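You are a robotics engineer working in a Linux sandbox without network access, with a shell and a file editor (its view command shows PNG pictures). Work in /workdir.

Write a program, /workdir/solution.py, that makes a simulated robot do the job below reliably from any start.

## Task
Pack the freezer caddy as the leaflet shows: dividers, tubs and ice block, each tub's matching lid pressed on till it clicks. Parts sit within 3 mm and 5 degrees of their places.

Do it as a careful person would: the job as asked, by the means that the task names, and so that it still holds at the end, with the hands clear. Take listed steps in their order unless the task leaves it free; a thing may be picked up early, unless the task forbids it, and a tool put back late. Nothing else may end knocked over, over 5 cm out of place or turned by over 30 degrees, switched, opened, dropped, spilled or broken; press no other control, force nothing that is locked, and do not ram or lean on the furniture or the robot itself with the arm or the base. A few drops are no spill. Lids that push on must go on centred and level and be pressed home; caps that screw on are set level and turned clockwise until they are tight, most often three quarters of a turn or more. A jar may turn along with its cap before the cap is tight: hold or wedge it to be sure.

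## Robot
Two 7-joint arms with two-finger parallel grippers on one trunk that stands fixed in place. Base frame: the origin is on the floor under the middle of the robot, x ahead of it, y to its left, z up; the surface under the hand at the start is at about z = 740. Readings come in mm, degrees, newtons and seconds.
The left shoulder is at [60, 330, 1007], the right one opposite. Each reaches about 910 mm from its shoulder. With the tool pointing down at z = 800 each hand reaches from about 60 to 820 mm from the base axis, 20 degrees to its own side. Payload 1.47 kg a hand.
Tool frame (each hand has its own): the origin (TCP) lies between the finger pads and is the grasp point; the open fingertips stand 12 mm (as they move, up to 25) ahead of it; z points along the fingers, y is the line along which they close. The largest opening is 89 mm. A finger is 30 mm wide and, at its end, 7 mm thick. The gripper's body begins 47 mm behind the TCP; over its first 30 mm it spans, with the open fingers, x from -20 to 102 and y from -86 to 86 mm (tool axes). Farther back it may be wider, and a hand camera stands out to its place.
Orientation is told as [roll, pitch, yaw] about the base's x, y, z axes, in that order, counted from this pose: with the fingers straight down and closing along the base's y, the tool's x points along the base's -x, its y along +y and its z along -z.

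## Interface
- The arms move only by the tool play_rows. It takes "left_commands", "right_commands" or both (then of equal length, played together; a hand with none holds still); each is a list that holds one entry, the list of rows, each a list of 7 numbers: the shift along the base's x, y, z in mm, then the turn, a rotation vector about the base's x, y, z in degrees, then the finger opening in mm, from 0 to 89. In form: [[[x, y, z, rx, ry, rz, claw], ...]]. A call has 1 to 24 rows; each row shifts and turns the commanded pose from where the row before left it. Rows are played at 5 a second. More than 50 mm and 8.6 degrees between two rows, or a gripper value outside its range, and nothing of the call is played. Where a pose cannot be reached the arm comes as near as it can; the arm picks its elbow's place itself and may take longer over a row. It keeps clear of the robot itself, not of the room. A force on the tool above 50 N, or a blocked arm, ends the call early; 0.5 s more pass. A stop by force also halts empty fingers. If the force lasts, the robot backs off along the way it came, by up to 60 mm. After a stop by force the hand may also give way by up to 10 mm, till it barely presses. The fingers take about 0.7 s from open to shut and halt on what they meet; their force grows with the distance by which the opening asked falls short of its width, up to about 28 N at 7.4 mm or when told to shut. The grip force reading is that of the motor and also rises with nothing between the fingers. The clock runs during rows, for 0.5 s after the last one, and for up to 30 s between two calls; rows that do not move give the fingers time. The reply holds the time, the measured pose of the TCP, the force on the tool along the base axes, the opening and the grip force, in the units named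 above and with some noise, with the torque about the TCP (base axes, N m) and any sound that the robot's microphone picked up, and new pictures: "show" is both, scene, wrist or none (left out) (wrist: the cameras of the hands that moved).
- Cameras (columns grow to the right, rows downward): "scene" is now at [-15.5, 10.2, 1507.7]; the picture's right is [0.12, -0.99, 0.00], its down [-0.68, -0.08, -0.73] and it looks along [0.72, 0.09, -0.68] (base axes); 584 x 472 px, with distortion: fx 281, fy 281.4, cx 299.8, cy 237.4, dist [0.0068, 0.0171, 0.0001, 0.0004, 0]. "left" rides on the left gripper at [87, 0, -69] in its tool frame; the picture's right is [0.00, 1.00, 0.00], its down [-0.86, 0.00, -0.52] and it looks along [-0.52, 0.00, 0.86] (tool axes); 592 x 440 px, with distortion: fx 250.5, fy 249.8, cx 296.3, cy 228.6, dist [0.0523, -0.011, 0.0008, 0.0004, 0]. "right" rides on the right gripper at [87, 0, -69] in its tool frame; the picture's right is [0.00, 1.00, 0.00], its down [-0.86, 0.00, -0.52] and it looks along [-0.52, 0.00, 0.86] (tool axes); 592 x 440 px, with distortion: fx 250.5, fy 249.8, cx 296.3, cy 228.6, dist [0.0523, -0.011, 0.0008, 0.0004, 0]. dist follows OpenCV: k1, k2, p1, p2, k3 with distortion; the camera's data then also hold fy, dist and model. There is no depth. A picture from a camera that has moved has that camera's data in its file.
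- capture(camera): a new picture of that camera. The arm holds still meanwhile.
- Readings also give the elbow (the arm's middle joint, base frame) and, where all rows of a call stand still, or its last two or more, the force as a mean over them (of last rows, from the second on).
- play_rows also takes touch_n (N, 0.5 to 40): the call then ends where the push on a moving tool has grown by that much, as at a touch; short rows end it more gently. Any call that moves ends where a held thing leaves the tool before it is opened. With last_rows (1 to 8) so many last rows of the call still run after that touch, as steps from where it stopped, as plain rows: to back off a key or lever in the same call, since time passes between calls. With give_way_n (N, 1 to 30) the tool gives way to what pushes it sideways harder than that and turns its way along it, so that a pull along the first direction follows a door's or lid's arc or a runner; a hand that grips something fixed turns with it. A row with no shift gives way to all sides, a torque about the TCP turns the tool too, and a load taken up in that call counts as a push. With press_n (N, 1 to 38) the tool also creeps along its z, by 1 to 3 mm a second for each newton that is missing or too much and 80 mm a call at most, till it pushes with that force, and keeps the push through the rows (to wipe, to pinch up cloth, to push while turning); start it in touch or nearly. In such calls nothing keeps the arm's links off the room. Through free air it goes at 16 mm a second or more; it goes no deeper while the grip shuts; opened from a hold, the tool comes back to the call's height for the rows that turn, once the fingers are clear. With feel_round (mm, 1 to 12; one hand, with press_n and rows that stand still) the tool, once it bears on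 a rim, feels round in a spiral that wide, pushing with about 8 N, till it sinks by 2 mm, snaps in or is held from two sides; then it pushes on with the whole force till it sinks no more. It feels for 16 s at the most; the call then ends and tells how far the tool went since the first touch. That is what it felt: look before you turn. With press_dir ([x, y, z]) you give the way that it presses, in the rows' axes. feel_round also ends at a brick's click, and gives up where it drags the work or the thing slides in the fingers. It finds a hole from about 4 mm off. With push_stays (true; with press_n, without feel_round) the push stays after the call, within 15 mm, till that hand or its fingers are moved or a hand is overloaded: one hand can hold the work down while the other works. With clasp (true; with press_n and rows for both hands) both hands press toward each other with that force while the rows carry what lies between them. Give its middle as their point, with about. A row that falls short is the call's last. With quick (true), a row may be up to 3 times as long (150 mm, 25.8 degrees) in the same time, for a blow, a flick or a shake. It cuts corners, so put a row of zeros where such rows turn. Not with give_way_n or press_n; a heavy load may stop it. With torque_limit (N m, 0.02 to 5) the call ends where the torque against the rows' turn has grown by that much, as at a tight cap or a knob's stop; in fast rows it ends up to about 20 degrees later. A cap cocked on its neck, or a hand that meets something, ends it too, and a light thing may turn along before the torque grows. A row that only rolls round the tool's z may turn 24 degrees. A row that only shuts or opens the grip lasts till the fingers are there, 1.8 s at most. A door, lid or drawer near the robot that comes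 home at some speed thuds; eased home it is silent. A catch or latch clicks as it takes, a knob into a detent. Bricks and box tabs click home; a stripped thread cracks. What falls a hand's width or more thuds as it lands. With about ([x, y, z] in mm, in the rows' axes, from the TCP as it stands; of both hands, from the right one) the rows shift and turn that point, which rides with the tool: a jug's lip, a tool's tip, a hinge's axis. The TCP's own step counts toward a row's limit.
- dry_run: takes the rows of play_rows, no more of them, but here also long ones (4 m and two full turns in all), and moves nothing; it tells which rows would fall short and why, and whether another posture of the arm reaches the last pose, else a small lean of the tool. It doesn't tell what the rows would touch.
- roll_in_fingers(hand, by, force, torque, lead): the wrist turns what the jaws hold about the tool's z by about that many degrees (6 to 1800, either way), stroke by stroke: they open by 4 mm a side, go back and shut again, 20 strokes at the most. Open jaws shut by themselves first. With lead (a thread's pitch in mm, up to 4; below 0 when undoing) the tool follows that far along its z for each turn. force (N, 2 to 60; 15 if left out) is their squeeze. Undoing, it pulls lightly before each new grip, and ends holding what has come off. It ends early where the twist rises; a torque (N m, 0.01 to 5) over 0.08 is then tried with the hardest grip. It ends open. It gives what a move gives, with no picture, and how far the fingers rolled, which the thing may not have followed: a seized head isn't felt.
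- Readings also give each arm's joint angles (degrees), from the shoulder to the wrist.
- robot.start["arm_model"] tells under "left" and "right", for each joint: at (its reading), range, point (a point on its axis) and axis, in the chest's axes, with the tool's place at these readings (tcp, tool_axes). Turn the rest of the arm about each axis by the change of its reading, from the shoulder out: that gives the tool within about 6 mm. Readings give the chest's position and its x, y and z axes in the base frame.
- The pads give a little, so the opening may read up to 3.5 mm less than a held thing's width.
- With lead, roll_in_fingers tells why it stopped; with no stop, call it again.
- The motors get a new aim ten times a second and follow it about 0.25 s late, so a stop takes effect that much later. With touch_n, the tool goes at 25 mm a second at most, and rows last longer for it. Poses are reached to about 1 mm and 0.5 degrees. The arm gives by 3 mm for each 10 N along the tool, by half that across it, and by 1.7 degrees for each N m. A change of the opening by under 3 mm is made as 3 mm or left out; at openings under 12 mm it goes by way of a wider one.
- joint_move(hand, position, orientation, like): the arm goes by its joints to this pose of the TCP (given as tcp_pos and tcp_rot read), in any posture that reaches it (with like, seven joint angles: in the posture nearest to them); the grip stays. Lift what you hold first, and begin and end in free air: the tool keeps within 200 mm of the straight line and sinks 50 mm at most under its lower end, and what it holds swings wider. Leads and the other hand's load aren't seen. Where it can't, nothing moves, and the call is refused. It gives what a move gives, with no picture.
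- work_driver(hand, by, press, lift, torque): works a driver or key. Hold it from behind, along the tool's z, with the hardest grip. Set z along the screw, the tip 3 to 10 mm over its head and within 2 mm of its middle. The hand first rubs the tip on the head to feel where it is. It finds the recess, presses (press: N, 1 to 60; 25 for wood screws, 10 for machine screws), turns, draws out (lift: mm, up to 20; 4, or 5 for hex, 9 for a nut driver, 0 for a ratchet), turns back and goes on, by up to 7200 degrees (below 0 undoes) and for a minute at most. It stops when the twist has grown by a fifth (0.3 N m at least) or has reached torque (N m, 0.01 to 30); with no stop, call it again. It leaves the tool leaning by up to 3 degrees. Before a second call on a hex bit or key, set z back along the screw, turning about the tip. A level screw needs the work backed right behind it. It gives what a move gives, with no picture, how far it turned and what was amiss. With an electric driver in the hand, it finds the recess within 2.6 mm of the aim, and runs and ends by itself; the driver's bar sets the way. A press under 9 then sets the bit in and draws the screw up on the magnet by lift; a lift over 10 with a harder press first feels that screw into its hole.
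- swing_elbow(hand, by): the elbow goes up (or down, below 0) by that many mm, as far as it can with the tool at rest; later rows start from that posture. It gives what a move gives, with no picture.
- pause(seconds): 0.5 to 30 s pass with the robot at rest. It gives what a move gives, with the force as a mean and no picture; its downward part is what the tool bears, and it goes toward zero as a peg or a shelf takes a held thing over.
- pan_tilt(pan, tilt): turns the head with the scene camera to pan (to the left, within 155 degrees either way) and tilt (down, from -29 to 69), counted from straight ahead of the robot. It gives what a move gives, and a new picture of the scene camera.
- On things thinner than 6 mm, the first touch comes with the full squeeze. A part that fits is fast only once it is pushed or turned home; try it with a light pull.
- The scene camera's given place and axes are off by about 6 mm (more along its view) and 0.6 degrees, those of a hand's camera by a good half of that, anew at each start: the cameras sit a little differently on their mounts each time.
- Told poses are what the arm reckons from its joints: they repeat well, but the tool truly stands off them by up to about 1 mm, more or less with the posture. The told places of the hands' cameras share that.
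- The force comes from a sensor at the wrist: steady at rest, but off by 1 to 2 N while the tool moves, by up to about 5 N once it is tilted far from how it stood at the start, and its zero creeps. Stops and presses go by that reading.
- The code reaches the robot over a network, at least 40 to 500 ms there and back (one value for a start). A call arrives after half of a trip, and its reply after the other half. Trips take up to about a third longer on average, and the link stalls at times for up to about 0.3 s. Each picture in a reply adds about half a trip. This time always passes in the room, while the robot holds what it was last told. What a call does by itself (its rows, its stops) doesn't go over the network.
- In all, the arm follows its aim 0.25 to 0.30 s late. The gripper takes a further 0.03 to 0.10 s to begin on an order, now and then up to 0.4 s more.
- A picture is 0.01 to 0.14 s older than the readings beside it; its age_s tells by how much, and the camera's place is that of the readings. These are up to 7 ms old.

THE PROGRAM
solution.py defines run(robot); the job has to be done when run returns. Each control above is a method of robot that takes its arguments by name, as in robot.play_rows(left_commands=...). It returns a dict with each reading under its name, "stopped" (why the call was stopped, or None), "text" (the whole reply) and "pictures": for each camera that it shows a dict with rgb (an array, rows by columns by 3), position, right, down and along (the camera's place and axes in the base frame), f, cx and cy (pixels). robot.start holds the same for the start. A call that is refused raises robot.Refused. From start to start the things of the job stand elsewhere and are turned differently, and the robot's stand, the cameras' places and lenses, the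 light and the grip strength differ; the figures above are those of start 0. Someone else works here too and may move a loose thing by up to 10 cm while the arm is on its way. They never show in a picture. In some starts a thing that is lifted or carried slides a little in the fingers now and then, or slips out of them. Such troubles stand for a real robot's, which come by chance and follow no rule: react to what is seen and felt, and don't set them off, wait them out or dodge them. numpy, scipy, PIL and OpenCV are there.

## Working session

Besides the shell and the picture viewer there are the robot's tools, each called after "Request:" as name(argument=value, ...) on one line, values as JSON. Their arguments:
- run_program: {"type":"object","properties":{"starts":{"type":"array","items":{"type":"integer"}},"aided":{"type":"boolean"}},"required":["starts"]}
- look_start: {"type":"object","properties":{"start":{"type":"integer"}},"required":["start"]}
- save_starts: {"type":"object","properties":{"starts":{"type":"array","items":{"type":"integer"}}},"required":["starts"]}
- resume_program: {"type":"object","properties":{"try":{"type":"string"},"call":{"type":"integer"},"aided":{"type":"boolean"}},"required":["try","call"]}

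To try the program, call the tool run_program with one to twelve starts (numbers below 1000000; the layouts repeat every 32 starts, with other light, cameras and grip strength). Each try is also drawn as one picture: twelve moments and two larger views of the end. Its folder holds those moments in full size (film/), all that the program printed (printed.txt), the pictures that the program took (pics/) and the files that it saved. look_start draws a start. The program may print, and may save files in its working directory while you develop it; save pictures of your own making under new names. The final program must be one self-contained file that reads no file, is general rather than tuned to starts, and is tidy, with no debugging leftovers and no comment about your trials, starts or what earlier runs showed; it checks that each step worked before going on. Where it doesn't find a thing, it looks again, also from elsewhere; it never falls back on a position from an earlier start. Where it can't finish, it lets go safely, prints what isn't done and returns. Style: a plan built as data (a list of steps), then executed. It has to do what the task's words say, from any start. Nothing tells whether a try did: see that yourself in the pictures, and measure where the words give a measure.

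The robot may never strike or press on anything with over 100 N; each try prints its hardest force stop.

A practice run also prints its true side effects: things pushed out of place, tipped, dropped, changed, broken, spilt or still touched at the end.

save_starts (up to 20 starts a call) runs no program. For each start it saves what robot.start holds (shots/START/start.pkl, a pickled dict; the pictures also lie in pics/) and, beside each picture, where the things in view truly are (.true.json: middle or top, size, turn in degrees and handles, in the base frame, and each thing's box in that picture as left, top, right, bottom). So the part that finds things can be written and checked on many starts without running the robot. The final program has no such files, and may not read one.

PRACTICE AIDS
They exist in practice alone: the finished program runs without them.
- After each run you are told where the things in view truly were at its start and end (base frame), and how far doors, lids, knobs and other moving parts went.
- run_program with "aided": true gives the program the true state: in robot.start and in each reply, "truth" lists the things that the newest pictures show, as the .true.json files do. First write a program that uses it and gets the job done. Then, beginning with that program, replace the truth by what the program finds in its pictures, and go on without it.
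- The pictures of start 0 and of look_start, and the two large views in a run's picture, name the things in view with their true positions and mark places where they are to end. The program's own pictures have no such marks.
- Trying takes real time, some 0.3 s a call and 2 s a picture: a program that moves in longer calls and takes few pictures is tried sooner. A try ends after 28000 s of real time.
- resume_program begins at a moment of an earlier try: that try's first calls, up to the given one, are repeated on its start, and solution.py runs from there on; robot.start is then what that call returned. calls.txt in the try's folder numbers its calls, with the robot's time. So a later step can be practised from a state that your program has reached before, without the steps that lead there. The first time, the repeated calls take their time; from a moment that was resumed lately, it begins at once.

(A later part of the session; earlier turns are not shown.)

```bash
cd /workdir && cat src/c_things.py src/d_arm.py
```

```text
# ---------------------------------------------------------------- things

@dataclass(eq=False)
class Kind:
    """A sort of thing. Its origin is the middle of its foot, and its length lies along x."""
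    name: str
    size: tuple
    corner: float = 0.0         # the radius of its corners, seen from above
    period: float = 180.0       # the turn after which it looks the same; 0 if it is round
    wall: float = 0.0           # the thickness of its wall, if it is open above
    colour: str = "white"
    levels: tuple = ()          # heights at which its colour fills its outline
    shape: tuple = ()

    def distance(self, points):
        """How far points in its frame lie outside it, seen from above."""
        q = np.abs(points[..., :2]) - np.array(self.size[:2]) / 2 + self.corner
        outside = np.linalg.norm(np.maximum(q, 0), axis=-1) + np.minimum(q.max(-1), 0) - self.corner
        return np.maximum(outside, -outside - self.wall) if self.wall else outside

    def hull(self):
        length, width, height = self.size
        if self.period:
            return corners((-length / 2, length / 2), (-width / 2, width / 2), (0, height))
        return np.r_[circle(length / 2), circle(length / 2, height)]


@dataclass(eq=False)
class Thing:
    kind: Kind
    pose: Pose

    def hull(self):
        return self.pose.world(self.kind.hull())

    def distance(self, points):
        """How far points lie beside or above it."""
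        local = self.pose.local(points)
        return np.maximum(self.kind.distance(local), local[..., 2] - self.kind.size[2])


def divider(name, length, notches=()):
    """A plate on edge. Its ends and the dark notches in its top edge tell where it lies lengthwise."""
    ends = [(-length / 2, -1), (length / 2, 1)] + [(x - 3.5 * side, side) for x in notches for side in (-1, 1)]
    marks = [((x, y, 36), Y, side * X, 0 * Z) for x, side in ends for y in (-0.9, -0.3, 0.3, 0.9)]
    return Kind(name, (length, 4, 36), colour="teal", levels=(13, 23, 33),
                shape=(box_edges((length, 4, 36), 0.3, "teal", 4, 5, top_only=True),
                       Edges(*np.array(marks).transpose(1, 0, 2), 0, "teal")))


def rim_edges():
    """Both edges of the caddy's rim, which is brighter than what lies beside it."""
    outer, inner = (box_edges((288 - less, 148 - less, 36), 0, "white", 4, 5, top_only=True) for less in (0, 8))
    outer.top = inner.top = np.zeros(3)
    inner.side = -inner.side
    return outer, inner


def food_edges(colour):
    """The food in a tub shows its colour where it is seen through the tub's mouth."""
    (r0, z0), (r1, z1) = (25.8, 44.5), (26.4, 56.0)
    return ring_edges(r0, [(z0, 0)], 0, colour, (r1, z1)), ring_edges(r1, [(z1, 0)], 0, colour, (r0, z0))


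FOODS = {"tomato": "red", "broth": "yellow", "spinach": "green"}
TUBS = {food: Kind(f"{food} tub", (54, 54, 56), 27, 0, colour=colour, levels=(44.5,), shape=food_edges(colour))
        for food, colour in FOODS.items()}
LIDS = {food: Kind(f"{colour} lid", (60, 60, 12), 30, 0, colour=colour, levels=(12,),
                   shape=(ring_edges(29.5, [(12, 1), (0, -1)], 1.5, colour),)) for food, colour in FOODS.items()}
LONG, SHORT = DIVIDERS = divider("long divider", 279, (-70, 0, 70)), divider("short divider", 139)
CLOSED = {food: Kind(f"closed {food} tub", (60, 60, 60), 30, 0, colour=colour, levels=(60,),
                     shape=(ring_edges(29.5, [(60, 1), (48, -1)], 1.5, colour),)) for food, colour in FOODS.items()}
ICE = Kind("ice block", (56, 56, 65), 7, 90, colour="blue", levels=(54,),
           shape=(box_edges((56, 56, 56), 7, "blue", 3, 9, top_only=True), box_edges((56, 56, 56), 7, "blue", 6, 9)))
CADDY = Kind("caddy", (288, 148, 36), wall=4, shape=rim_edges())
PARTS = [LONG, SHORT, ICE, *TUBS.values(), *LIDS.values()]


def refit(views, thing, within, hiding=()):
    """Fits a thing that stands level within so many mm of where it is thought to be."""
    kind = thing.kind
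    freedom = (within, within, 1, 0, 0, 100 * within / kind.size[0] if kind.period else 0)
    return fit_outline(views, kind.shape, thing.pose, freedom, (1.5 * within, 3, 1.5), hiding)


def laid_out(views, images, heights):
    """A grid over the table, and on it each view's image: its least over the heights, masked where unseen."""
    grid, layers = Grid((600, np.mean([view.camera.p[1] for view in views])), (340, 520), 2.0), []
    for view, image in zip(views, images):
        layer, seen = zip(*[grid.lay(view, image, z) for z in heights])
        layers.append(np.ma.array(np.min(layer, 0), mask=~np.all(seen, 0)))
    return grid, np.ma.stack(layers)


def blobs(grid, mask, z):
    """The pose, length and width of each patch of the mask."""
    for contour in cv2.findContours(np.uint8(mask), cv2.RETR_EXTERNAL, cv2.CHAIN_APPROX_NONE)[0]:
        middle, sides, yaw = cv2.minAreaRect(contour)
        yield (upright(grid.point(*middle, z), yaw + 90 * (sides[1] > sides[0])),
               grid.step * (np.sort(sides)[::-1] + 1))


def find_caddy(views, hiding=()):
    """Searches the table for the bright line of the caddy's rim."""
    grid, layers = laid_out(views, [view.bright_lines() for view in views], [TABLE + CADDY.size[2]])
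    layer, best = np.float32(layers.mean(0).filled(0)), (0.0, None)
    offsets = Grid((0, 0), 172, grid.step).xy
    for yaw in np.arange(0, 180, 2.0):
        apart = CADDY.distance(offsets @ turn(Z * yaw)[:2, :2])
        rim, beside = np.clip(0.5 - apart / 2, 0, 1), np.abs(apart - 7) < 2
        score = cv2.filter2D(layer, -1, rim / rim.sum() - beside / beside.sum(), borderType=cv2.BORDER_CONSTANT)
        _, top, _, place = cv2.minMaxLoc(score)
        if top > best[0]:
            best = (top, upright(grid.point(*place, TABLE), yaw))
    return best[1] and refit(views, Thing(CADDY, best[1]), 4, hiding)


def find_parts(views):
    """The parts that two views or more agree on, by their colour, size and height; each with how well it fits."""
    found = []
    for kind in PARTS:
        filled = [cv2.morphologyEx(view.coloured(kind.colour), cv2.MORPH_CLOSE, np.ones((5, 5))) for view in views]
        grid, layers = laid_out(views, filled, FLOOR + np.array(kind.levels))
        for guess, size in [blob for layer in (layers.min(0), *layers) for blob in blobs(grid, layer.filled(0) > 0.4, FLOOR)]:
            known = any(thing.kind is kind and thing.distance(guess.p) < 4 for _, thing in found)
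            if np.all(np.abs(size - kind.size[:2]) < 14) and not known:
                fit = refit(views, Thing(kind, guess), 4)
                if fit.support > 0.7 and fit.witnesses > 1 and abs(fit.pose.p[2] - FLOOR) < 8:
                    found.append((fit.support, Thing(kind, upright([*fit.pose.p[:2], FLOOR], fit.pose.yaw))))
    return found


def find_trays(views):
    """The dark trays, whose rims are in the fingers' way."""
    grid, layers = laid_out(views, [view.channel("white") - np.percentile(view.channel("white"), 75) for view in views],
                            [FLOOR + 5])
    dark = cv2.morphologyEx(np.uint8(layers.mean(0).filled(0) < -48), cv2.MORPH_OPEN, np.ones((3, 3), np.uint8))
    return [Thing(Kind("tray", (*size, 11), 10, wall=9), pose) for pose, size in blobs(grid, dark, TABLE)
            if 200 < size[1] <= size[0] < 350]


# ---------------------------------------------------------------- arms

OPEN = 89.0
WRIST = 247.0                   # behind the TCP
LONGEST_STRETCH = 641.0         # from the shoulder to the wrist, with the elbow a little bent
HOME_POSTURE = [5.0, -34.0, -10.0, 141.0, -6.0, 72.0, -48.0]


def swing_and_yaw(R):
    """Splits the tool's axes into a lean from the vertical (a rotation vector) and a yaw that follows it."""
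    axis = np.cross(-Z, R[:, 2])
    swing = unit(axis) * np.degrees(np.arctan2(np.linalg.norm(axis), -R[2, 2]))
    yaw = heading((turn(-swing) @ R @ FINGERS_DOWN)[:, 0])
    return turn(-Z * yaw) @ swing, yaw


class Arm:
    """One arm with its gripper and camera. Keeps track of the commanded pose."""

    def __init__(self, body, side):
        self.body, self.side = body, side
        self.sign = 1 if side == "left" else -1
        model = body.reading["arm_model"][side]
        self.shoulder = np.array(model["point"][0]) + body.reading["chest position"]
        self.aim, self.claw = self.pose, OPEN
        self.mount, self.white = np.zeros(6), np.ones(3)

    def read(self, name):
        return self.body.reading[f"{self.side}_{name}"]

    @property
    def pose(self):
        R = Rotation.from_euler("xyz", self.read("tcp_rot"), degrees=True).as_matrix()
        return Pose(self.read("tcp_pos"), R @ FINGERS_DOWN)

    @property
    def gap(self):
        return self.read("finger_gap")

    @property
    def force(self):
        return np.array(self.read("ft_force"))

    def stretch(self, pose):
        """The least distance from the shoulder at which the wrist can lie for this tool pose."""
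        x, y, z = pose.local(self.shoulder)
        return float(np.hypot(np.hypot(x, y) - 76.0, z + WRIST))

    def twist(self, pose):
        """How far the last joint is from the middle of its range, counted like a yaw."""
        return wrap(heading(pose.local(self.shoulder)) + 180.0)

    def strain(self, pose):
        """0 for an easy pose, 1 at the end of the reach or of the last joint's range, and steeply more beyond."""
        return (max(0.0, (self.stretch(pose) - LONGEST_STRETCH + 25) / 25) ** 3
                + max(0.0, (abs(self.twist(pose)) - 90) / 50) ** 3)

    def within_reach(self, pose):
        """The pose, drawn toward the shoulder as far as need be."""
        inward = unit((self.shoulder - pose.p) * (1, 1, 0))
        return pose.shifted(1.1 * max(0.0, self.stretch(pose) - LONGEST_STRETCH) * inward)

    def path(self, start, twist, goal, step, pivot):
        """Poses from start to goal, with pivot (tool frame) on a straight line and the wrist not wound up."""
        (swing0, yaw0), (swing1, yaw1) = swing_and_yaw(start.R), swing_and_yaw(goal.R)
        a, b = start.world(pivot), goal.world(pivot)
        spin = wrap(yaw1 - yaw0)
        ahead = twist + spin - wrap(heading(goal.p - self.shoulder) - heading(start.p - self.shoulder))
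        spin += 360 * round((self.twist(goal) - ahead) / 360) if abs(ahead) > 150 else 0
        angle = np.hypot(spin, np.linalg.norm(swing1 - swing0))
        length = np.linalg.norm(b - a) + np.radians(angle) * np.linalg.norm(pivot)
        count = int(np.ceil(max(length / step, angle / 8.0, 1e-6)))
        weights = np.r_[0.4, np.ones(count), 0.4] if step > 10 and count > 1 else np.ones(count)
        poses = []
        for t in np.cumsum(weights) / weights.sum():
            R = turn(Z * (yaw0 + t * spin)) @ turn(swing0 + t * (swing1 - swing0)) @ FINGERS_DOWN
            pose = Pose(a + t * (b - a) - R @ pivot, R)
            poses.append(self.within_reach(pose) if abs(spin) > 20 else pose)
        return poses

    def play(self, poses, **options):
        """Plays rows through the poses. Gives the reason for a stop, or None."""
        for first in range(0, len(poses), 24):
            part = poses[first:first + 24]
            rows = [[*(b.p - a.p).tolist(), *turn_vector(b.R @ a.R.T).tolist(), float(self.claw)]
                    for a, b in zip([self.aim] + part, part)]
            reply = self.body.call("play_rows", **{f"{self.side}_commands": [rows]}, **options)
            self.aim = self.pose if reply["stopped"] else part[-1]
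            if reply["stopped"]:
                return reply["stopped"]
        return None

    def move(self, *goals, step=45.0, pivot=np.zeros(3), touch=None):
        """Goes through the goals. With touch, tells whether it stopped on something; else it has to arrive."""
        poses, start = [], self.aim
        twist = self.sign * self.read("joint angles")[6]
        for goal in goals:
            poses += self.path(start, twist, goal, step, pivot)
            start, twist = goal, self.twist(goal)
        stopped = self.play(poses + [start], **({"touch_n": touch} if touch else {}))
        if stopped:
            if touch and "force" in stopped:
                return True
            raise Trouble(f"the {self.side} arm was {stopped}")
        here = self.pose
        shift, angle = here.p - start.p, turn_vector(here.R @ start.R.T)
        if np.linalg.norm(shift) > 6 or np.linalg.norm(angle) > 2.5:
            self.aim = here
            raise Trouble(f"the {self.side} arm fell short by {np.linalg.norm(shift):.0f} mm "
                          f"and {np.linalg.norm(angle):.0f} degrees")
        if not touch:
            self.aim = Pose(start.p + 0.4 * shift, turn(0.4 * angle) @ start.R)
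        if not touch and step > 20 and len(poses) > 5:
            self.raise_elbow()
        return False

    def raise_elbow(self):
        """The elbow creeps sideways as the arm works, toward the wall or the head. This swings it back up."""
        across = unit(np.cross(Z, self.pose.world(-WRIST * Z) - self.shoulder))
        if abs((self.read("elbow") - self.shoulder) @ across) > 90:
            before = self.read("elbow"), self.pose.p #DBG
            reply = self.body.call("swing_elbow", hand=self.side, by=150)
            print("   elbow", self.side, before[0], self.read("elbow"), self.pose.p - before[1], reply["stopped"]) #DBG

    @property
    def wound_up(self):
        """Whether the shoulder has turned over, so that its joints near the ends of their ranges."""
        return abs(self.read("joint angles")[2]) > 80

    def go_home(self):
        """Goes out of the other arm's way, and turns the shoulder back."""
        home = Pose((370, 380 * self.sign, 1000), tool_axes(135 * self.sign))
        if np.linalg.norm(self.pose.p - home.p) > 10:
            self.move(lifted(self.aim).shifted(Z * 20), home)
        if self.wound_up:
            before = self.read("joint angles") #DBG
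            self.body.call("joint_move", hand=self.side, position=home.p.tolist(), orientation=[0, 0, 135 * self.sign],
                           like=HOME_POSTURE)
            self.aim = home
            print("   unwound", self.side, before, self.read("joint angles"), self.pose.p) #DBG

    def press(self, force, sink):
        """Pushes down till something clicks, the force is reached or the tool has sunk so far; then eases off.

        The arm's joints give under the push, so each step steers the tool back over the spot.
        """
        start, rest = self.pose, self.force[2]
        for _ in range(20):
            here = self.pose
            if self.body.clicked or self.force[2] - rest > force or start.p[2] - here.p[2] > sink:
                break
            goal = Pose(self.aim.p + (start.p - here.p) * (1, 1, 0) - 2.5 * Z, start.R @ here.R.T @ self.aim.R)
            if self.play([goal]):
                break
        print("   pressed", _, self.pose.p - start.p, self.force) #DBG
        self.move(Pose([*start.p[:2], self.pose.p[2]], start.R), step=5)

    def set_claw(self, opening):
        self.claw = opening
        self.play([self.aim] * 2)

    def look(self):
        picture = self.body.call("capture", camera=self.side)["pictures"][self.side]
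        return View(picture, self.pose, self.gap, self.mount, self.white)

    def calibrate(self):
        """Finds the camera's mount and colour cast from views of the bare table before the robot."""
        stations = [(0, 0, 160, 45, 0), (0, 0, 100, 135, 0), (0, 0, 160, 225, 0), (0, 0, 100, 305, 0),
                    (0, 0, 100, 225, 0), (0, 0, 130, 180, 25), (0, 0, 160, 135, 0), (-30, 0, 130, 110, -22),
                    (0, -30, 100, 45, 0)]
        for x, y in ((390, 200), (340, 110)):
            views = []
            for dx, dy, height, yaw, tilt in stations:
                self.move(Pose((x + dx, self.sign * (y + dy), TABLE + height), tool_axes(self.sign * yaw, tilt)))
                views.append(self.look())
            mount = find_mount(views)
            if mount is not None:
                pixels = np.concatenate([view.rgb[view.free > 0][::20] for view in views])
                grey = pixels[(np.ptp(pixels, axis=1) < 0.3 * pixels.max(1)) & (pixels.max(1) > 80)]
                self.mount, self.white = mount, np.median(grey / grey.mean(1, keepdims=True), 0)
                return
        raise Trouble(f"the {self.side} camera could not be calibrated")


class Body:
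    """The robot, with its newest readings and what it has heard."""

    def __init__(self, robot):
        self.robot, self.reading = robot, dict(robot.start)
        self.clicked = False
        self.left, self.right = Arm(self, "left"), Arm(self, "right")

    def call(self, control, **arguments):
        try:
            reply = getattr(self.robot, control)(**arguments)
        except self.robot.Refused as refusal:
            raise Trouble(f"{control} was refused: {refusal}")
        self.reading.update(reply)
        self.clicked |= any(line.startswith("heard") and ("snap" in line or "click" in line)
                            for line in reply["text"].splitlines())
        return reply

    def other(self, arm):
        return self.right if arm is self.left else self.left
```

```bash
cd /workdir && cat src/e_grips.py src/g_plan.py src/shim.py
```

```text
# ---------------------------------------------------------------- choosing grips

@dataclass
class Handle:
    """How a kind of thing is held."""
    width: float                # between the pads
    opening: float              # of the fingers as they come and go
    low: float                  # of the fingertips over the thing's foot
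    tilts: tuple                # of the tool, about the line along which it closes
    shifts: tuple = (0,)        # of the grip along the thing, toward the wrist
    leans: tuple = (0,)         # of the tool across the thing as it picks, which the thing can follow
    period: float = 0.0         # the turn after which the grip is the same; 0 if the grip is on something round


def handle_of(kind):
    if kind is LONG:
        return Handle(4, 24, 17, (0, 10, 20, 30), (35, 105), (0, -2, 2, -4, 4, -6, 6, -8, 8), 180)
    if kind is SHORT:
        return Handle(4, 24, 16, (0, 10, 20, 30), (24,), (0, -2, 2, -4, 4, -6, 6), 180)
    if kind is ICE:
        return Handle(16, 36, 57.5, (0, 5, 10))
    if kind in TUBS.values():
        return Handle(54, 66, 39, (0, 5, 10, 15, 20))
    return Handle(60, 72, kind.size[2] - 10.5, (0, 5, 10, 15, 20, 25, 30))


def holds(kind):
    """Poses of the tool in the thing's frame, each with its cost."""
    handle = handle_of(kind)
    for tilt, shift in itertools.product(handle.tilts, handle.shifts):
        R = tool_axes(0, tilt)
        aside = 0.0 if handle.period else min(9.0, 0.45 * tilt)
        tip = np.array([shift - aside, 0, handle.low + 15 * np.sin(np.radians(tilt))])
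        cost = ((tilt - 10) / 30) ** 2 if handle.period else tilt / 15
        yield Pose(tip - R[:, 2] * fingertip(handle.width), R), cost + 0.002 * shift


def gripper_points(handle):
    """Points on the fingers, on the way that they close, and on the gripper's body and camera, in the tool frame."""
    tip, half = fingertip(handle.opening), handle.opening / 2
    finger = np.r_[corners(np.linspace(-15, 15, 5), (half + 7,), (tip, tip - 12, tip - 25, tip - 38)),
                   corners((-15, 0, 15), (half + 1, handle.width / 2 + 2), (fingertip(handle.width),)),
                   corners((-9, 0, 9), (half + 12.5,), (tip - 8, tip - 22, tip - 38)),
                   corners((-15, 15), (half + 18,), (tip - 38,)), corners((-15, 15), (half + 44,), (tip - 66,)),
                   corners((-22, 60, 104), (0, 48), (-47, -77))]
    return np.r_[finger, finger * (1, -1, 1)]


def clearance(tool, points, obstacles):
    near = [thing for thing in obstacles if flat_distance(thing.pose.p, tool.p) < 130 + thing.kind.size[0] / 2]
    return min([thing.distance(tool.world(points)).min() for thing in near], default=np.inf)


def lifted(tool, held=np.zeros((0, 3))):
    """The tool pose, raised till the fingers and the points that they hold are above everything."""
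    lowest = tool.world(np.r_[corners((-15, 15), (-20, 20), (25,)), held])[:, 2].min()
    return tool.shifted(Z * max(0.0, CLEAR - lowest))


def viewpoint(tool, point, bearing):
    """The tool pose, shifted level till its camera sees the point so many degrees beyond its axis."""
    ray = tool.R @ turn(Y * (bearing - CAMERA_TILT)) @ Z
    eye = tool.world(CAMERA_IN_TOOL)
    return tool.shifted(point - eye - ray * (point[2] - eye[2]) / ray[2])


@dataclass
class Grip:
    """A way to bring a thing to its place: the tool lies at frame @ hold."""
    arm: Arm
    hold: Pose
    pick: Pose                  # the frame at which it is picked, in the thing's frame
    place: Pose                 # the frame at which it is set down, in the place's frame
    cost: float


def best_frame(arm, kind, hold, pose, frames, obstacles):
    """The cheapest of the frames (each with its own cost) for the hold, at a thing or a place with this pose."""
    points, best = gripper_points(handle_of(kind)), (np.inf, None)
    for frame, cost in frames:
        tool = pose @ frame @ hold
        cost += 3 * max(arm.strain(tool), arm.strain(tool.shifted(Z * 70))) + abs(arm.twist(tool)) / 300
        if cost < best[0]:
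            cost += (max(0.0, 7 - clearance(tool, points, obstacles)) / 3) ** 2
            best = min(best, (cost, frame), key=lambda entry: entry[0])
    return best


def choose_grip(arms, thing, around_thing, place, around_place):
    """The arm, hold and turns that are easiest to reach and keep farthest from the things around."""
    kind, handle = thing.kind, handle_of(thing.kind)
    turns = np.arange(0, 360, handle.period or 5)
    picks = [(Pose(R=turn(Z * yaw) @ turn(X * lean)), (lean / 4) ** 2) for yaw in turns for lean in handle.leans]
    grips = []
    for arm, (hold, cost) in itertools.product(arms, holds(kind)):
        pick_cost, pick = best_frame(arm, kind, hold, thing.pose, picks, around_thing)
        yaws = pick.yaw + np.arange(0, 360, kind.period) if kind.period else turns
        place_cost, set_down = best_frame(arm, kind, hold, place, [(upright((0, 0, 0), yaw), 0.0) for yaw in yaws],
                                          around_place)
        grips.append(Grip(arm, hold, pick, set_down, cost + pick_cost + place_cost))
    return min(grips, key=lambda grip: grip.cost)


# ---------------------------------------------------------------- the plan

COLUMNS = (-105.0, -35.0, 35.0, 105.0)
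BACK, FRONT = 35.0, -35.0


def row(y, *foods):
    """A row of tubs from left to right, and then their lids."""
    return ([Step("stand", TUBS[food], x, y) for x, food in zip(COLUMNS, foods)]
            + [Step("cap", LIDS[food], x, y) for x, food in zip(COLUMNS, foods)])


PLAN = [
    Step("slot", LONG, 0, 0),
    Step("slot", SHORT, -70, 0, 90),
    Step("slot", SHORT, 0, 0, 90),
    Step("slot", SHORT, 70, 0, 90),
    *row(BACK, "tomato", "tomato", "tomato", "broth"),
    *row(FRONT, "spinach", "spinach", "broth"),
    Step("stand", ICE, COLUMNS[3], FRONT),
]


def run(robot):
    packer = Packer(robot, PLAN)
    packer.prepare()
    for step in PLAN:
        if step not in packer.done:
            packer.do(step)
    for arm in packer.arms:
        arm.go_home()


# ---- development shim (not part of the final program)
import pickle as _pickle, sys as _sys, traceback as _tb, base64 as _b64
_run = run
_LOG = []
_STATES = {}
_RESUME = None #RESUME
_BASE = _RESUME[0] if _RESUME else 0
_KINDS = {k.name: k for k in PARTS + [CADDY]}
class _Proxy:
    def __init__(s, r):
        s._r = r; s.start = dict(r.start); s.Refused = r.Refused
        if _RESUME: s.start = {**_pickle.loads(_b64.b64decode(_RESUME[1]))['reading'], **s.start}
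    def __getattr__(s, n):
        f = getattr(s._r, n)
        def g(**k):
            r = f(**k)
            e = {a: b for a, b in r.items() if a != 'pictures'}
            e['pictures'] = {c: {a: b for a, b in p.items() if a != 'rgb'} for c, p in (r.get('pictures') or {}).items()}
            _LOG.append((n, k, e)); return r
        return g
def _t(t): return t and (t.kind.name, t.kind.size, t.kind.corner, t.kind.wall, t.pose.p, t.pose.R)
def _u(t): return t and Thing(_KINDS.get(t[0]) or Kind(t[0], t[1], t[2], wall=t[3]), Pose(t[4], t[5]))
def _state(p):
    return dict(reading={a: b for a, b in p.body.reading.items() if a not in ('pictures', 'truth')},
                arms=[(a.mount, a.white, a.aim.p, a.aim.R, a.claw) for a in p.arms], caddy=_t(p.caddy), leaflet=_t(p.leaflet),
                loose=[_t(t) for t in p.loose], trays=[_t(t) for t in p.trays], done=[PLAN.index(s) for s in p.done])
def _restore(p):
    s = _pickle.loads(_b64.b64decode(_RESUME[1]))
    for a, (m, w, ap, aR, c) in zip(p.arms, s['arms']):
        a.mount, a.white, a.claw = m, w, c
        if ap is not None: a.aim = Pose(ap, aR)
    p.caddy, p.leaflet, p.loose, p.trays = _u(s['caddy']), _u(s['leaflet']), [_u(t) for t in s['loose']], [_u(t) for t in s['trays']]
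    p.done = [PLAN[i] for i in s['done']]
    if not p.loose: p.survey()
if _RESUME: Packer.prepare = _restore
_do = Packer.do
def _do2(self, step):
    _STATES[_BASE + len(_LOG)] = _state(self); print('STEP', PLAN.index(step), step); return _do(self, step)
Packer.do = _do2
_look = Arm.look
def _look2(self):
    v = _look(self); _LOG[-1][2]['view'] = (self.side, self.mount, self.white); return v
Arm.look = _look2
_print = print
_OUT = []
def print(*a): _OUT.append(' '.join([f'[{_BASE + len(_LOG)}]', *map(str, a)]))
def run(robot):
    np.set_printoptions(precision=2, suppress=True, linewidth=200)
    try: _run(_Proxy(robot))
    except Exception: print(_tb.format_exc()); _print(_tb.format_exc()[-200:])
    finally:
        _pickle.dump([('none', {}, {'pictures': {}})] * _BASE + _LOG, open('log.pkl', 'wb')); _pickle.dump(_STATES, open('states.pkl', 'wb'))
        open('out.txt', 'w').write('\n'.join(_OUT) + '\n'); _print('\n'.join(l[:130] for l in _OUT if 'Trouble with' in l or 'SLID' in l)[-700:])
```

```bash
cd /workdir && cat src/f_packer.py
```

```text
# ---------------------------------------------------------------- skills

LID_SEAT = 48.0                 # of a closed lid's lower edge over its tub's foot
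FOOD_UNDER = {lid: food for food, lid in LIDS.items()}


@dataclass(eq=False)
class Step:
    """One part and its place in the caddy, whose x runs to the right and whose y runs to the back."""
    skill: str
    kind: Kind
    x: float
    y: float
    yaw: float = 0.0

    @property
    def pose(self):
        return upright((self.x, self.y, FLOOR - TABLE + (LID_SEAT if self.skill == "cap" else 0)), self.yaw)

    def __str__(self):
        return f"the {self.kind.name} at {self.x:.0f}, {self.y:.0f} mm from the caddy's middle"


@dataclass
class Load:
    """A thing in a hand."""
    arm: Arm
    kind: Kind
    grasp: Pose                 # the tool's pose in the thing's frame
    origin: Pose                # the tool's pose at which it was gripped

    @property
    def points(self):
        return self.grasp.local(self.kind.hull())

    @property
    def held(self):
        width = handle_of(self.kind).width
        return width - min(3.5, width / 2) < self.arm.gap < width + 2.5

    def locate(self, view):
        """Corrects the grasp by where the hand's camera sees the thing, which may have slid between the pads."""
        guess = view.tool @ self.grasp.inverse()
        pads = upright(view.tool.world(Z * 15), heading(view.tool.R[:, 1]) - 90)
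        level = fit_outline([view], self.kind.shape, guess, (3, 1.5, 0.5, 0, 0, 1.5), (4, 2, 1.5), axes=pads)
        slid = self.kind not in DIVIDERS and fit_outline([view], self.kind.shape, guess, (5, 1.5, 5, 0, 6, 1.5),
                                                         (8, 4, 2, 1.5), axes=pads)
        print("   in hand", level.change, round(level.support, 2), level.count, *(("slid", slid.change, round(slid.support, 2), slid.doubt[[2, 4]]) if slid is not False else ())) #DBG
        if slid and (not level or np.any(np.abs(slid.change[[2, 4]]) > 1.5 + 3 * slid.doubt[[2, 4]])):
            self.grasp = slid.pose.inverse() @ view.tool
            print("   SLID") #DBG
        elif level:
            self.grasp = level.pose.shifted(-Z * level.change[2]).inverse() @ view.tool
        else:
            raise Trouble(f"the {self.kind.name} does not lie in the fingers as it should")


def leaflet_behind(divider_pose):
    """The leaflet, which leans back behind the rack."""
    foot = Pose((divider_pose.p[0] + 35, divider_pose.p[1], FLOOR), turn(Y * -60) @ turn(Z * 90))
    return Thing(Kind("leaflet", (430, 330, 10)), foot @ Pose((0, -165, -10)))


class Packer:
    """What is known of the table, and the skills that pack the caddy."""

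    def __init__(self, robot, plan):
        self.body, self.plan = Body(robot), plan
        self.arms = (self.body.left, self.body.right)
        self.caddy, self.leaflet, self.load = None, None, None
        self.loose, self.trays, self.done = [], [], []

    def use(self, arm):
        self.body.other(arm).go_home()
        if arm.wound_up:
            arm.go_home()
        return arm

    def prepare(self):
        for arm in self.arms:
            self.use(arm).calibrate()
        self.survey()

    # Looking

    def survey(self):
        """Looks over the table with both hands' cameras, and from other places while something is missing."""
        found, caddies = [], []
        for x, aside, z in ((600, 0, 1090), (530, -40, 1060), (660, 30, 1030)):
            self.trays = []
            for arm, line in zip(self.arms, ((480, 340, 180, 20), (-420, -280, -120, 40))):
                self.use(arm).claw = 10
                views = []
                for y in line:
                    arm.move(camera_over(np.array([x, min(y + aside, 480), z], float), 180))
                    views.append(arm.look())
                found += find_parts(views)
                caddies += filter(None, [find_caddy(views)])
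                self.trays += find_trays(views)
            if caddies:
                self.note_caddy(max(caddies, key=lambda fit: fit.count * fit.support).pose)
                self.note_parts(found)
                print("survey", self.caddy.pose.p, self.caddy.pose.yaw, len(self.loose), len(self.trays), self.missing(), [(t.kind.name, *np.int32(t.pose.p[:2]).tolist()) for t in self.loose]) #DBG
                if not self.missing():
                    return
        if not caddies:
            raise Trouble("the caddy was not found")

    def note_caddy(self, pose):
        ahead = self.caddy.pose.yaw if self.caddy else -90
        self.caddy = Thing(CADDY, upright([*pose.p[:2], TABLE], ahead + wrap(pose.yaw - ahead, 180)))

    def note_parts(self, found):
        self.loose = []
        for _, thing in sorted(found, key=lambda entry: -entry[0]):
            if all(other.distance(thing.pose.p) > 6 for other in self.loose + self.packed()):
                self.loose.append(thing)
                if thing.kind is LONG and not self.leaflet:
                    self.leaflet = leaflet_behind(thing.pose)

    def missing(self):
        needed = Counter(step.kind.name for step in self.plan if step not in self.done)
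        return list((needed - Counter(thing.kind.name for thing in self.loose)).elements())

    def packed(self):
        return [Thing(step.kind, self.caddy.pose @ step.pose) for step in self.done]

    def obstacles(self, beside):
        """Everything on the table but the part that stands at that pose."""
        parts = [thing for thing in self.loose + self.packed() if flat_distance(thing.pose.p, beside.p) > 10]
        return parts + self.trays + [self.caddy] + [self.leaflet] * bool(self.leaflet)

    def spot(self, thing, view, within):
        """Corrects a thing's pose by a view from close by."""
        fit = refit([view], thing, within)
        print("   spot", fit.change[[0, 1, 2, 5]], round(fit.support, 2), fit.count) #DBG
        if not fit or flat_distance(fit.pose.p, thing.pose.p) > 1.7 * within:
            raise Trouble(f"the {thing.kind.name} is not where it was")
        thing.pose = upright([*fit.pose.p[:2], thing.pose.p[2]], fit.pose.yaw)

    def spot_caddy(self, arm, view, hiding):
        """Corrects the caddy's pose by a view, or searches for it. Tells whether it has been moved."""
        before = self.caddy.pose.p
        fit = refit([view], self.caddy, 4, hiding + [thing.hull() for thing in self.packed()])
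        print("   caddy", fit.change[[0, 1, 2, 5]], round(fit.support, 2), fit.count, fit.doubt[[0, 1, 5]]) #DBG
        if not fit:
            arm.move(arm.within_reach(arm.aim.shifted(Z * 90)))
            fit = find_caddy([view, arm.look()], [thing.hull() for thing in self.packed()])
        if not fit:
            raise Trouble("the caddy is not where it was")
        self.note_caddy(fit.pose)
        return flat_distance(before, fit.pose.p) > 8

    # Picking

    def choose(self, step):
        """The part that is easiest to bring to the step's place, and the grip for it."""
        place = self.caddy.pose @ step.pose
        things = [thing for thing in self.loose if thing.kind is step.kind]
        things = [thing for thing in things if flat_distance(thing.pose.p, place.p) < 15] or things
        if not things:
            raise Trouble(f"no {step.kind.name} was found")
        options = [(thing, choose_grip(self.arms, thing, self.obstacles(thing.pose), place, self.obstacles(place)))
                   for thing in things]
        return min(options, key=lambda option: option[1].cost)

    def grip(self, thing, grip):
        """Lowers the open fingers round the thing, makes sure that it is still there, and shuts them."""
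        arm, kind, handle = grip.arm, thing.kind, handle_of(thing.kind)
        tool = thing.pose @ grip.pick @ grip.hold
        arm.claw = handle.opening
        arm.move(lifted(tool), tool.shifted(Z * (kind.size[2] - handle.low + 6)))
        if arm.move(tool, step=4, touch=5):
            raise Trouble(f"the fingers met something beside the {kind.name}")
        self.spot(thing, arm.look(), 3)
        arm.set_claw(max(0.0, handle.width - 12))
        print("   gripped", arm.gap, arm.read("grasp_force"), arm.force, arm.pose.p - tool.p) #DBG
        hold = grip.hold.shifted(Z * (arm.pose.p[2] - tool.p[2]))
        self.load = Load(arm, kind, grip.place @ hold, arm.pose)
        if not self.load.held:
            raise Trouble(f"the {kind.name} is not in the fingers")

    def take(self, step):
        """Looks at a part for the step from close by, grips it and lifts it clear. Gives the arm that holds it."""
        thing, grip = self.choose(step)
        arm, kind, flat = self.use(grip.arm), thing.kind, step.skill == "slot"
        tool = thing.pose @ grip.pick @ grip.hold
        print("   take", arm.side, "cost %.1f" % grip.cost, "at", thing.pose.p, "tilt", *swing_and_yaw(tool.R)) #DBG
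        top = np.r_[(tool if flat else thing.pose).p[:2], thing.pose.p[2] + kind.levels[-1]]
        arm.claw = OPEN
        arm.move(lifted(arm.aim), viewpoint(lifted(tool), top, -8 if flat else 18))
        self.spot(thing, arm.look(), 6)
        self.grip(thing, grip)
        self.loose.remove(thing)
        arm.move(arm.aim.shifted(Z * 14), step=5)
        arm.move(lifted(arm.aim, self.load.points))
        return arm

    # Placing

    def find_place(self, step):
        """Carries the load near its place, and gives that place as the hand's camera sees it."""
        load, arm = self.load, self.load.arm
        for _ in range(3):
            place = self.caddy.pose @ step.pose
            above = lifted(place @ load.grasp, load.points)
            station = above.shifted(Z * 50) if step.skill == "slot" else viewpoint(above, np.r_[place.p[:2], FLOOR + 40], 18)
            arm.move(station, pivot=load.points.mean(0))
            view = arm.look()
            load.locate(view)
            hiding = [view.tool.world(load.points)]
            if not self.spot_caddy(arm, view, hiding):
                break
        place = self.caddy.pose @ step.pose
        if step.skill == "cap":
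            tub = Thing(TUBS[FOOD_UNDER[step.kind]], place.shifted(-Z * LID_SEAT))
            fit = refit([view], tub, 4, hiding)
            print("   tub", fit.change[:3], round(fit.support, 2), fit.count) #DBG
            if not fit:
                raise Trouble(f"the {tub.kind.name} is not in its place")
            place = Pose([*fit.pose.p[:2], place.p[2]], place.R)
        return place

    def set_down(self, step, hover, touch, proud=4.5):
        """Lowers the load into its place from the height hover, and lets go if it is less than proud over it."""
        load, arm = self.load, self.load.arm
        for _ in range(3):
            place = self.find_place(step)
            arm.move(lifted(place @ load.grasp, load.points), (place @ load.grasp).shifted(Z * hover))
            load.locate(arm.look())
            tool = place @ load.grasp
            arm.move(tool.shifted(Z * (hover - 1)), tool.shifted(-Z * 1.0), step=3, touch=touch)
            print("   lowered", arm.pose.p - tool.p, turn_vector(arm.pose.R @ tool.R.T), arm.force) #DBG
            if arm.pose.p[2] - tool.p[2] < proud:
                self.release()
                return place
            arm.move(lifted(arm.aim, load.points), step=12)
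        raise Trouble(f"the {step.kind.name} does not go into its place")

    def release(self):
        arm, kind, handle = self.load.arm, self.load.kind, handle_of(self.load.kind)
        self.load = None
        arm.set_claw(handle.opening)
        arm.move(arm.aim.shifted(Z * (kind.size[2] - handle.low + 12)), step=10)

    def press_on(self, arm, top, proud, force):
        """Presses with shut fingers on a thing whose top is to lie at this point, unless it is more than proud over it.

        Gives how far over the point the fingers ended.
        """
        yaw = swing_and_yaw(arm.aim.R)[1]
        tools = [Pose(top, tool_axes(yaw, tilt)) @ Pose((13 * bool(tilt), 0, -fingertip(0))) for tilt in range(0, 35, 5)]
        tool = min(tools, key=lambda tool: arm.strain(tool) + (1 + tool.R[2, 2]) * 20)
        arm.move(tool.shifted(Z * (proud + 15)))
        arm.set_claw(0)
        touched = arm.move(tool.shifted(Z * (proud + 5)), tool.shifted(-Z * 4), step=2.5, touch=4)
        print("   tips", touched, arm.pose.p - tool.p, *swing_and_yaw(tool.R)) #DBG
        if touched and arm.pose.p[2] - tool.p[2] < proud:
            arm.press(force, proud + 1)
        height = arm.pose.p[2] - tool.p[2]
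        print("   height %.1f" % height) #DBG
        arm.move(arm.aim.shifted(Z * 15), step=8)
        return height

    def inspect(self, step, arm):
        """Looks at the part just placed, and once more from higher up if it is not seen. Gives it as it stands."""
        arm.claw = OPEN
        for height, bearing in ((50, 16), (100, 5)):
            place = self.caddy.pose @ step.pose
            station = viewpoint(lifted(Pose(place.p, arm.aim.R)).shifted(Z * height), np.r_[place.p[:2], FLOOR + 40], bearing)
            if step.skill == "slot":
                station = lifted(arm.aim).shifted(Z * height)
                aside = station.R[:, 1]
                station = station.shifted(60 * aside * np.sign(aside @ (arm.shoulder - station.p)))
            arm.move(lifted(arm.aim), arm.within_reach(station))
            view = arm.look()
            self.spot_caddy(arm, view, [Thing(step.kind, place).hull()])
            place = self.caddy.pose @ step.pose
            fit = refit([view], Thing(step.kind, place), 4)
            print("   OFF", fit.change[[0, 1, 2, 5]], round(fit.support, 2), fit.count) #DBG
            if fit:
                return Thing(step.kind, upright([*fit.pose.p[:2], place.p[2]], fit.pose.yaw))
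        raise Trouble(f"the {step.kind.name} is not seen in its place")

    def centre(self, step, arm):
        """Checks where the part stands, and shifts it while it is off its place."""
        for limit in (1.8, 2.0, 2.2, 2.8):
            thing, place = self.inspect(step, arm), self.caddy.pose @ step.pose
            if flat_distance(thing.pose.p, place.p) < limit and abs(wrap(thing.pose.yaw - place.yaw)) < 1.5 * limit:
                return
            around, shift = self.obstacles(place), place @ thing.pose.inverse()
            self.grip(thing, choose_grip([arm], thing, around, place, around))
            tool = arm.pose
            arm.move(tool.shifted(Z * 2), (shift @ tool).shifted(Z * 2), step=1)
            arm.move(shift @ tool, step=1, touch=3)
            self.release()
        raise Trouble(f"the {step.kind.name} does not stay in the middle of its place")

    # The skills that the plan names

    def slot(self, step):
        arm = self.take(step)
        place = self.set_down(step, 41, 6, 20)
        if abs(self.press_on(arm, place.p + Z * step.kind.size[2], 21, 8)) > 2.5:
            raise Trouble(f"the {step.kind.name} does not go all the way down")
        self.inspect(step, arm)
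        self.done.append(step)

    def stand(self, step):
        arm = self.take(step)
        self.set_down(step, 41, 4)
        self.centre(step, arm)
        self.done.append(step)

    def cap(self, step):
        for _ in range(3):
            arm = self.take(step)
            self.body.clicked = False
            self.press_on(arm, self.set_down(step, 15, 4).p + Z * step.kind.size[2], 5, 38)
            if self.body.clicked:
                self.done.append(step)
                return self.centre(Step("stand", CLOSED[FOOD_UNDER[step.kind]], step.x, step.y), arm)
            self.loose.append(self.inspect(step, arm))
        raise Trouble(f"the {step.kind.name} does not click")

    # Carrying out a step

    def let_go(self):
        """Puts back what a hand still holds, and raises both hands clear."""
        if self.load and self.load.held:
            arm, tool = self.load.arm, self.load.origin
            arm.move(lifted(arm.aim, self.load.points), lifted(tool, self.load.points), pivot=self.load.points.mean(0))
            arm.move(tool.shifted(-Z * 1.0), step=4, touch=4)
        if self.load:
            self.release()
        for arm in self.arms:
            if lifted(arm.aim).p[2] > arm.aim.p[2] + 1:
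                arm.move(lifted(arm.aim), step=15)

    def do(self, step):
        """Does a step. After a trouble it looks over the table again and begins the step anew."""
        for _ in range(5):
            try:
                return getattr(self, step.skill)(step)
            except Trouble as trouble:
                print(f"Trouble with {step}: {trouble}")
                self.let_go()
                self.survey()
            if step in self.done:
                return
        raise Trouble(f"{step} did not succeed")
```

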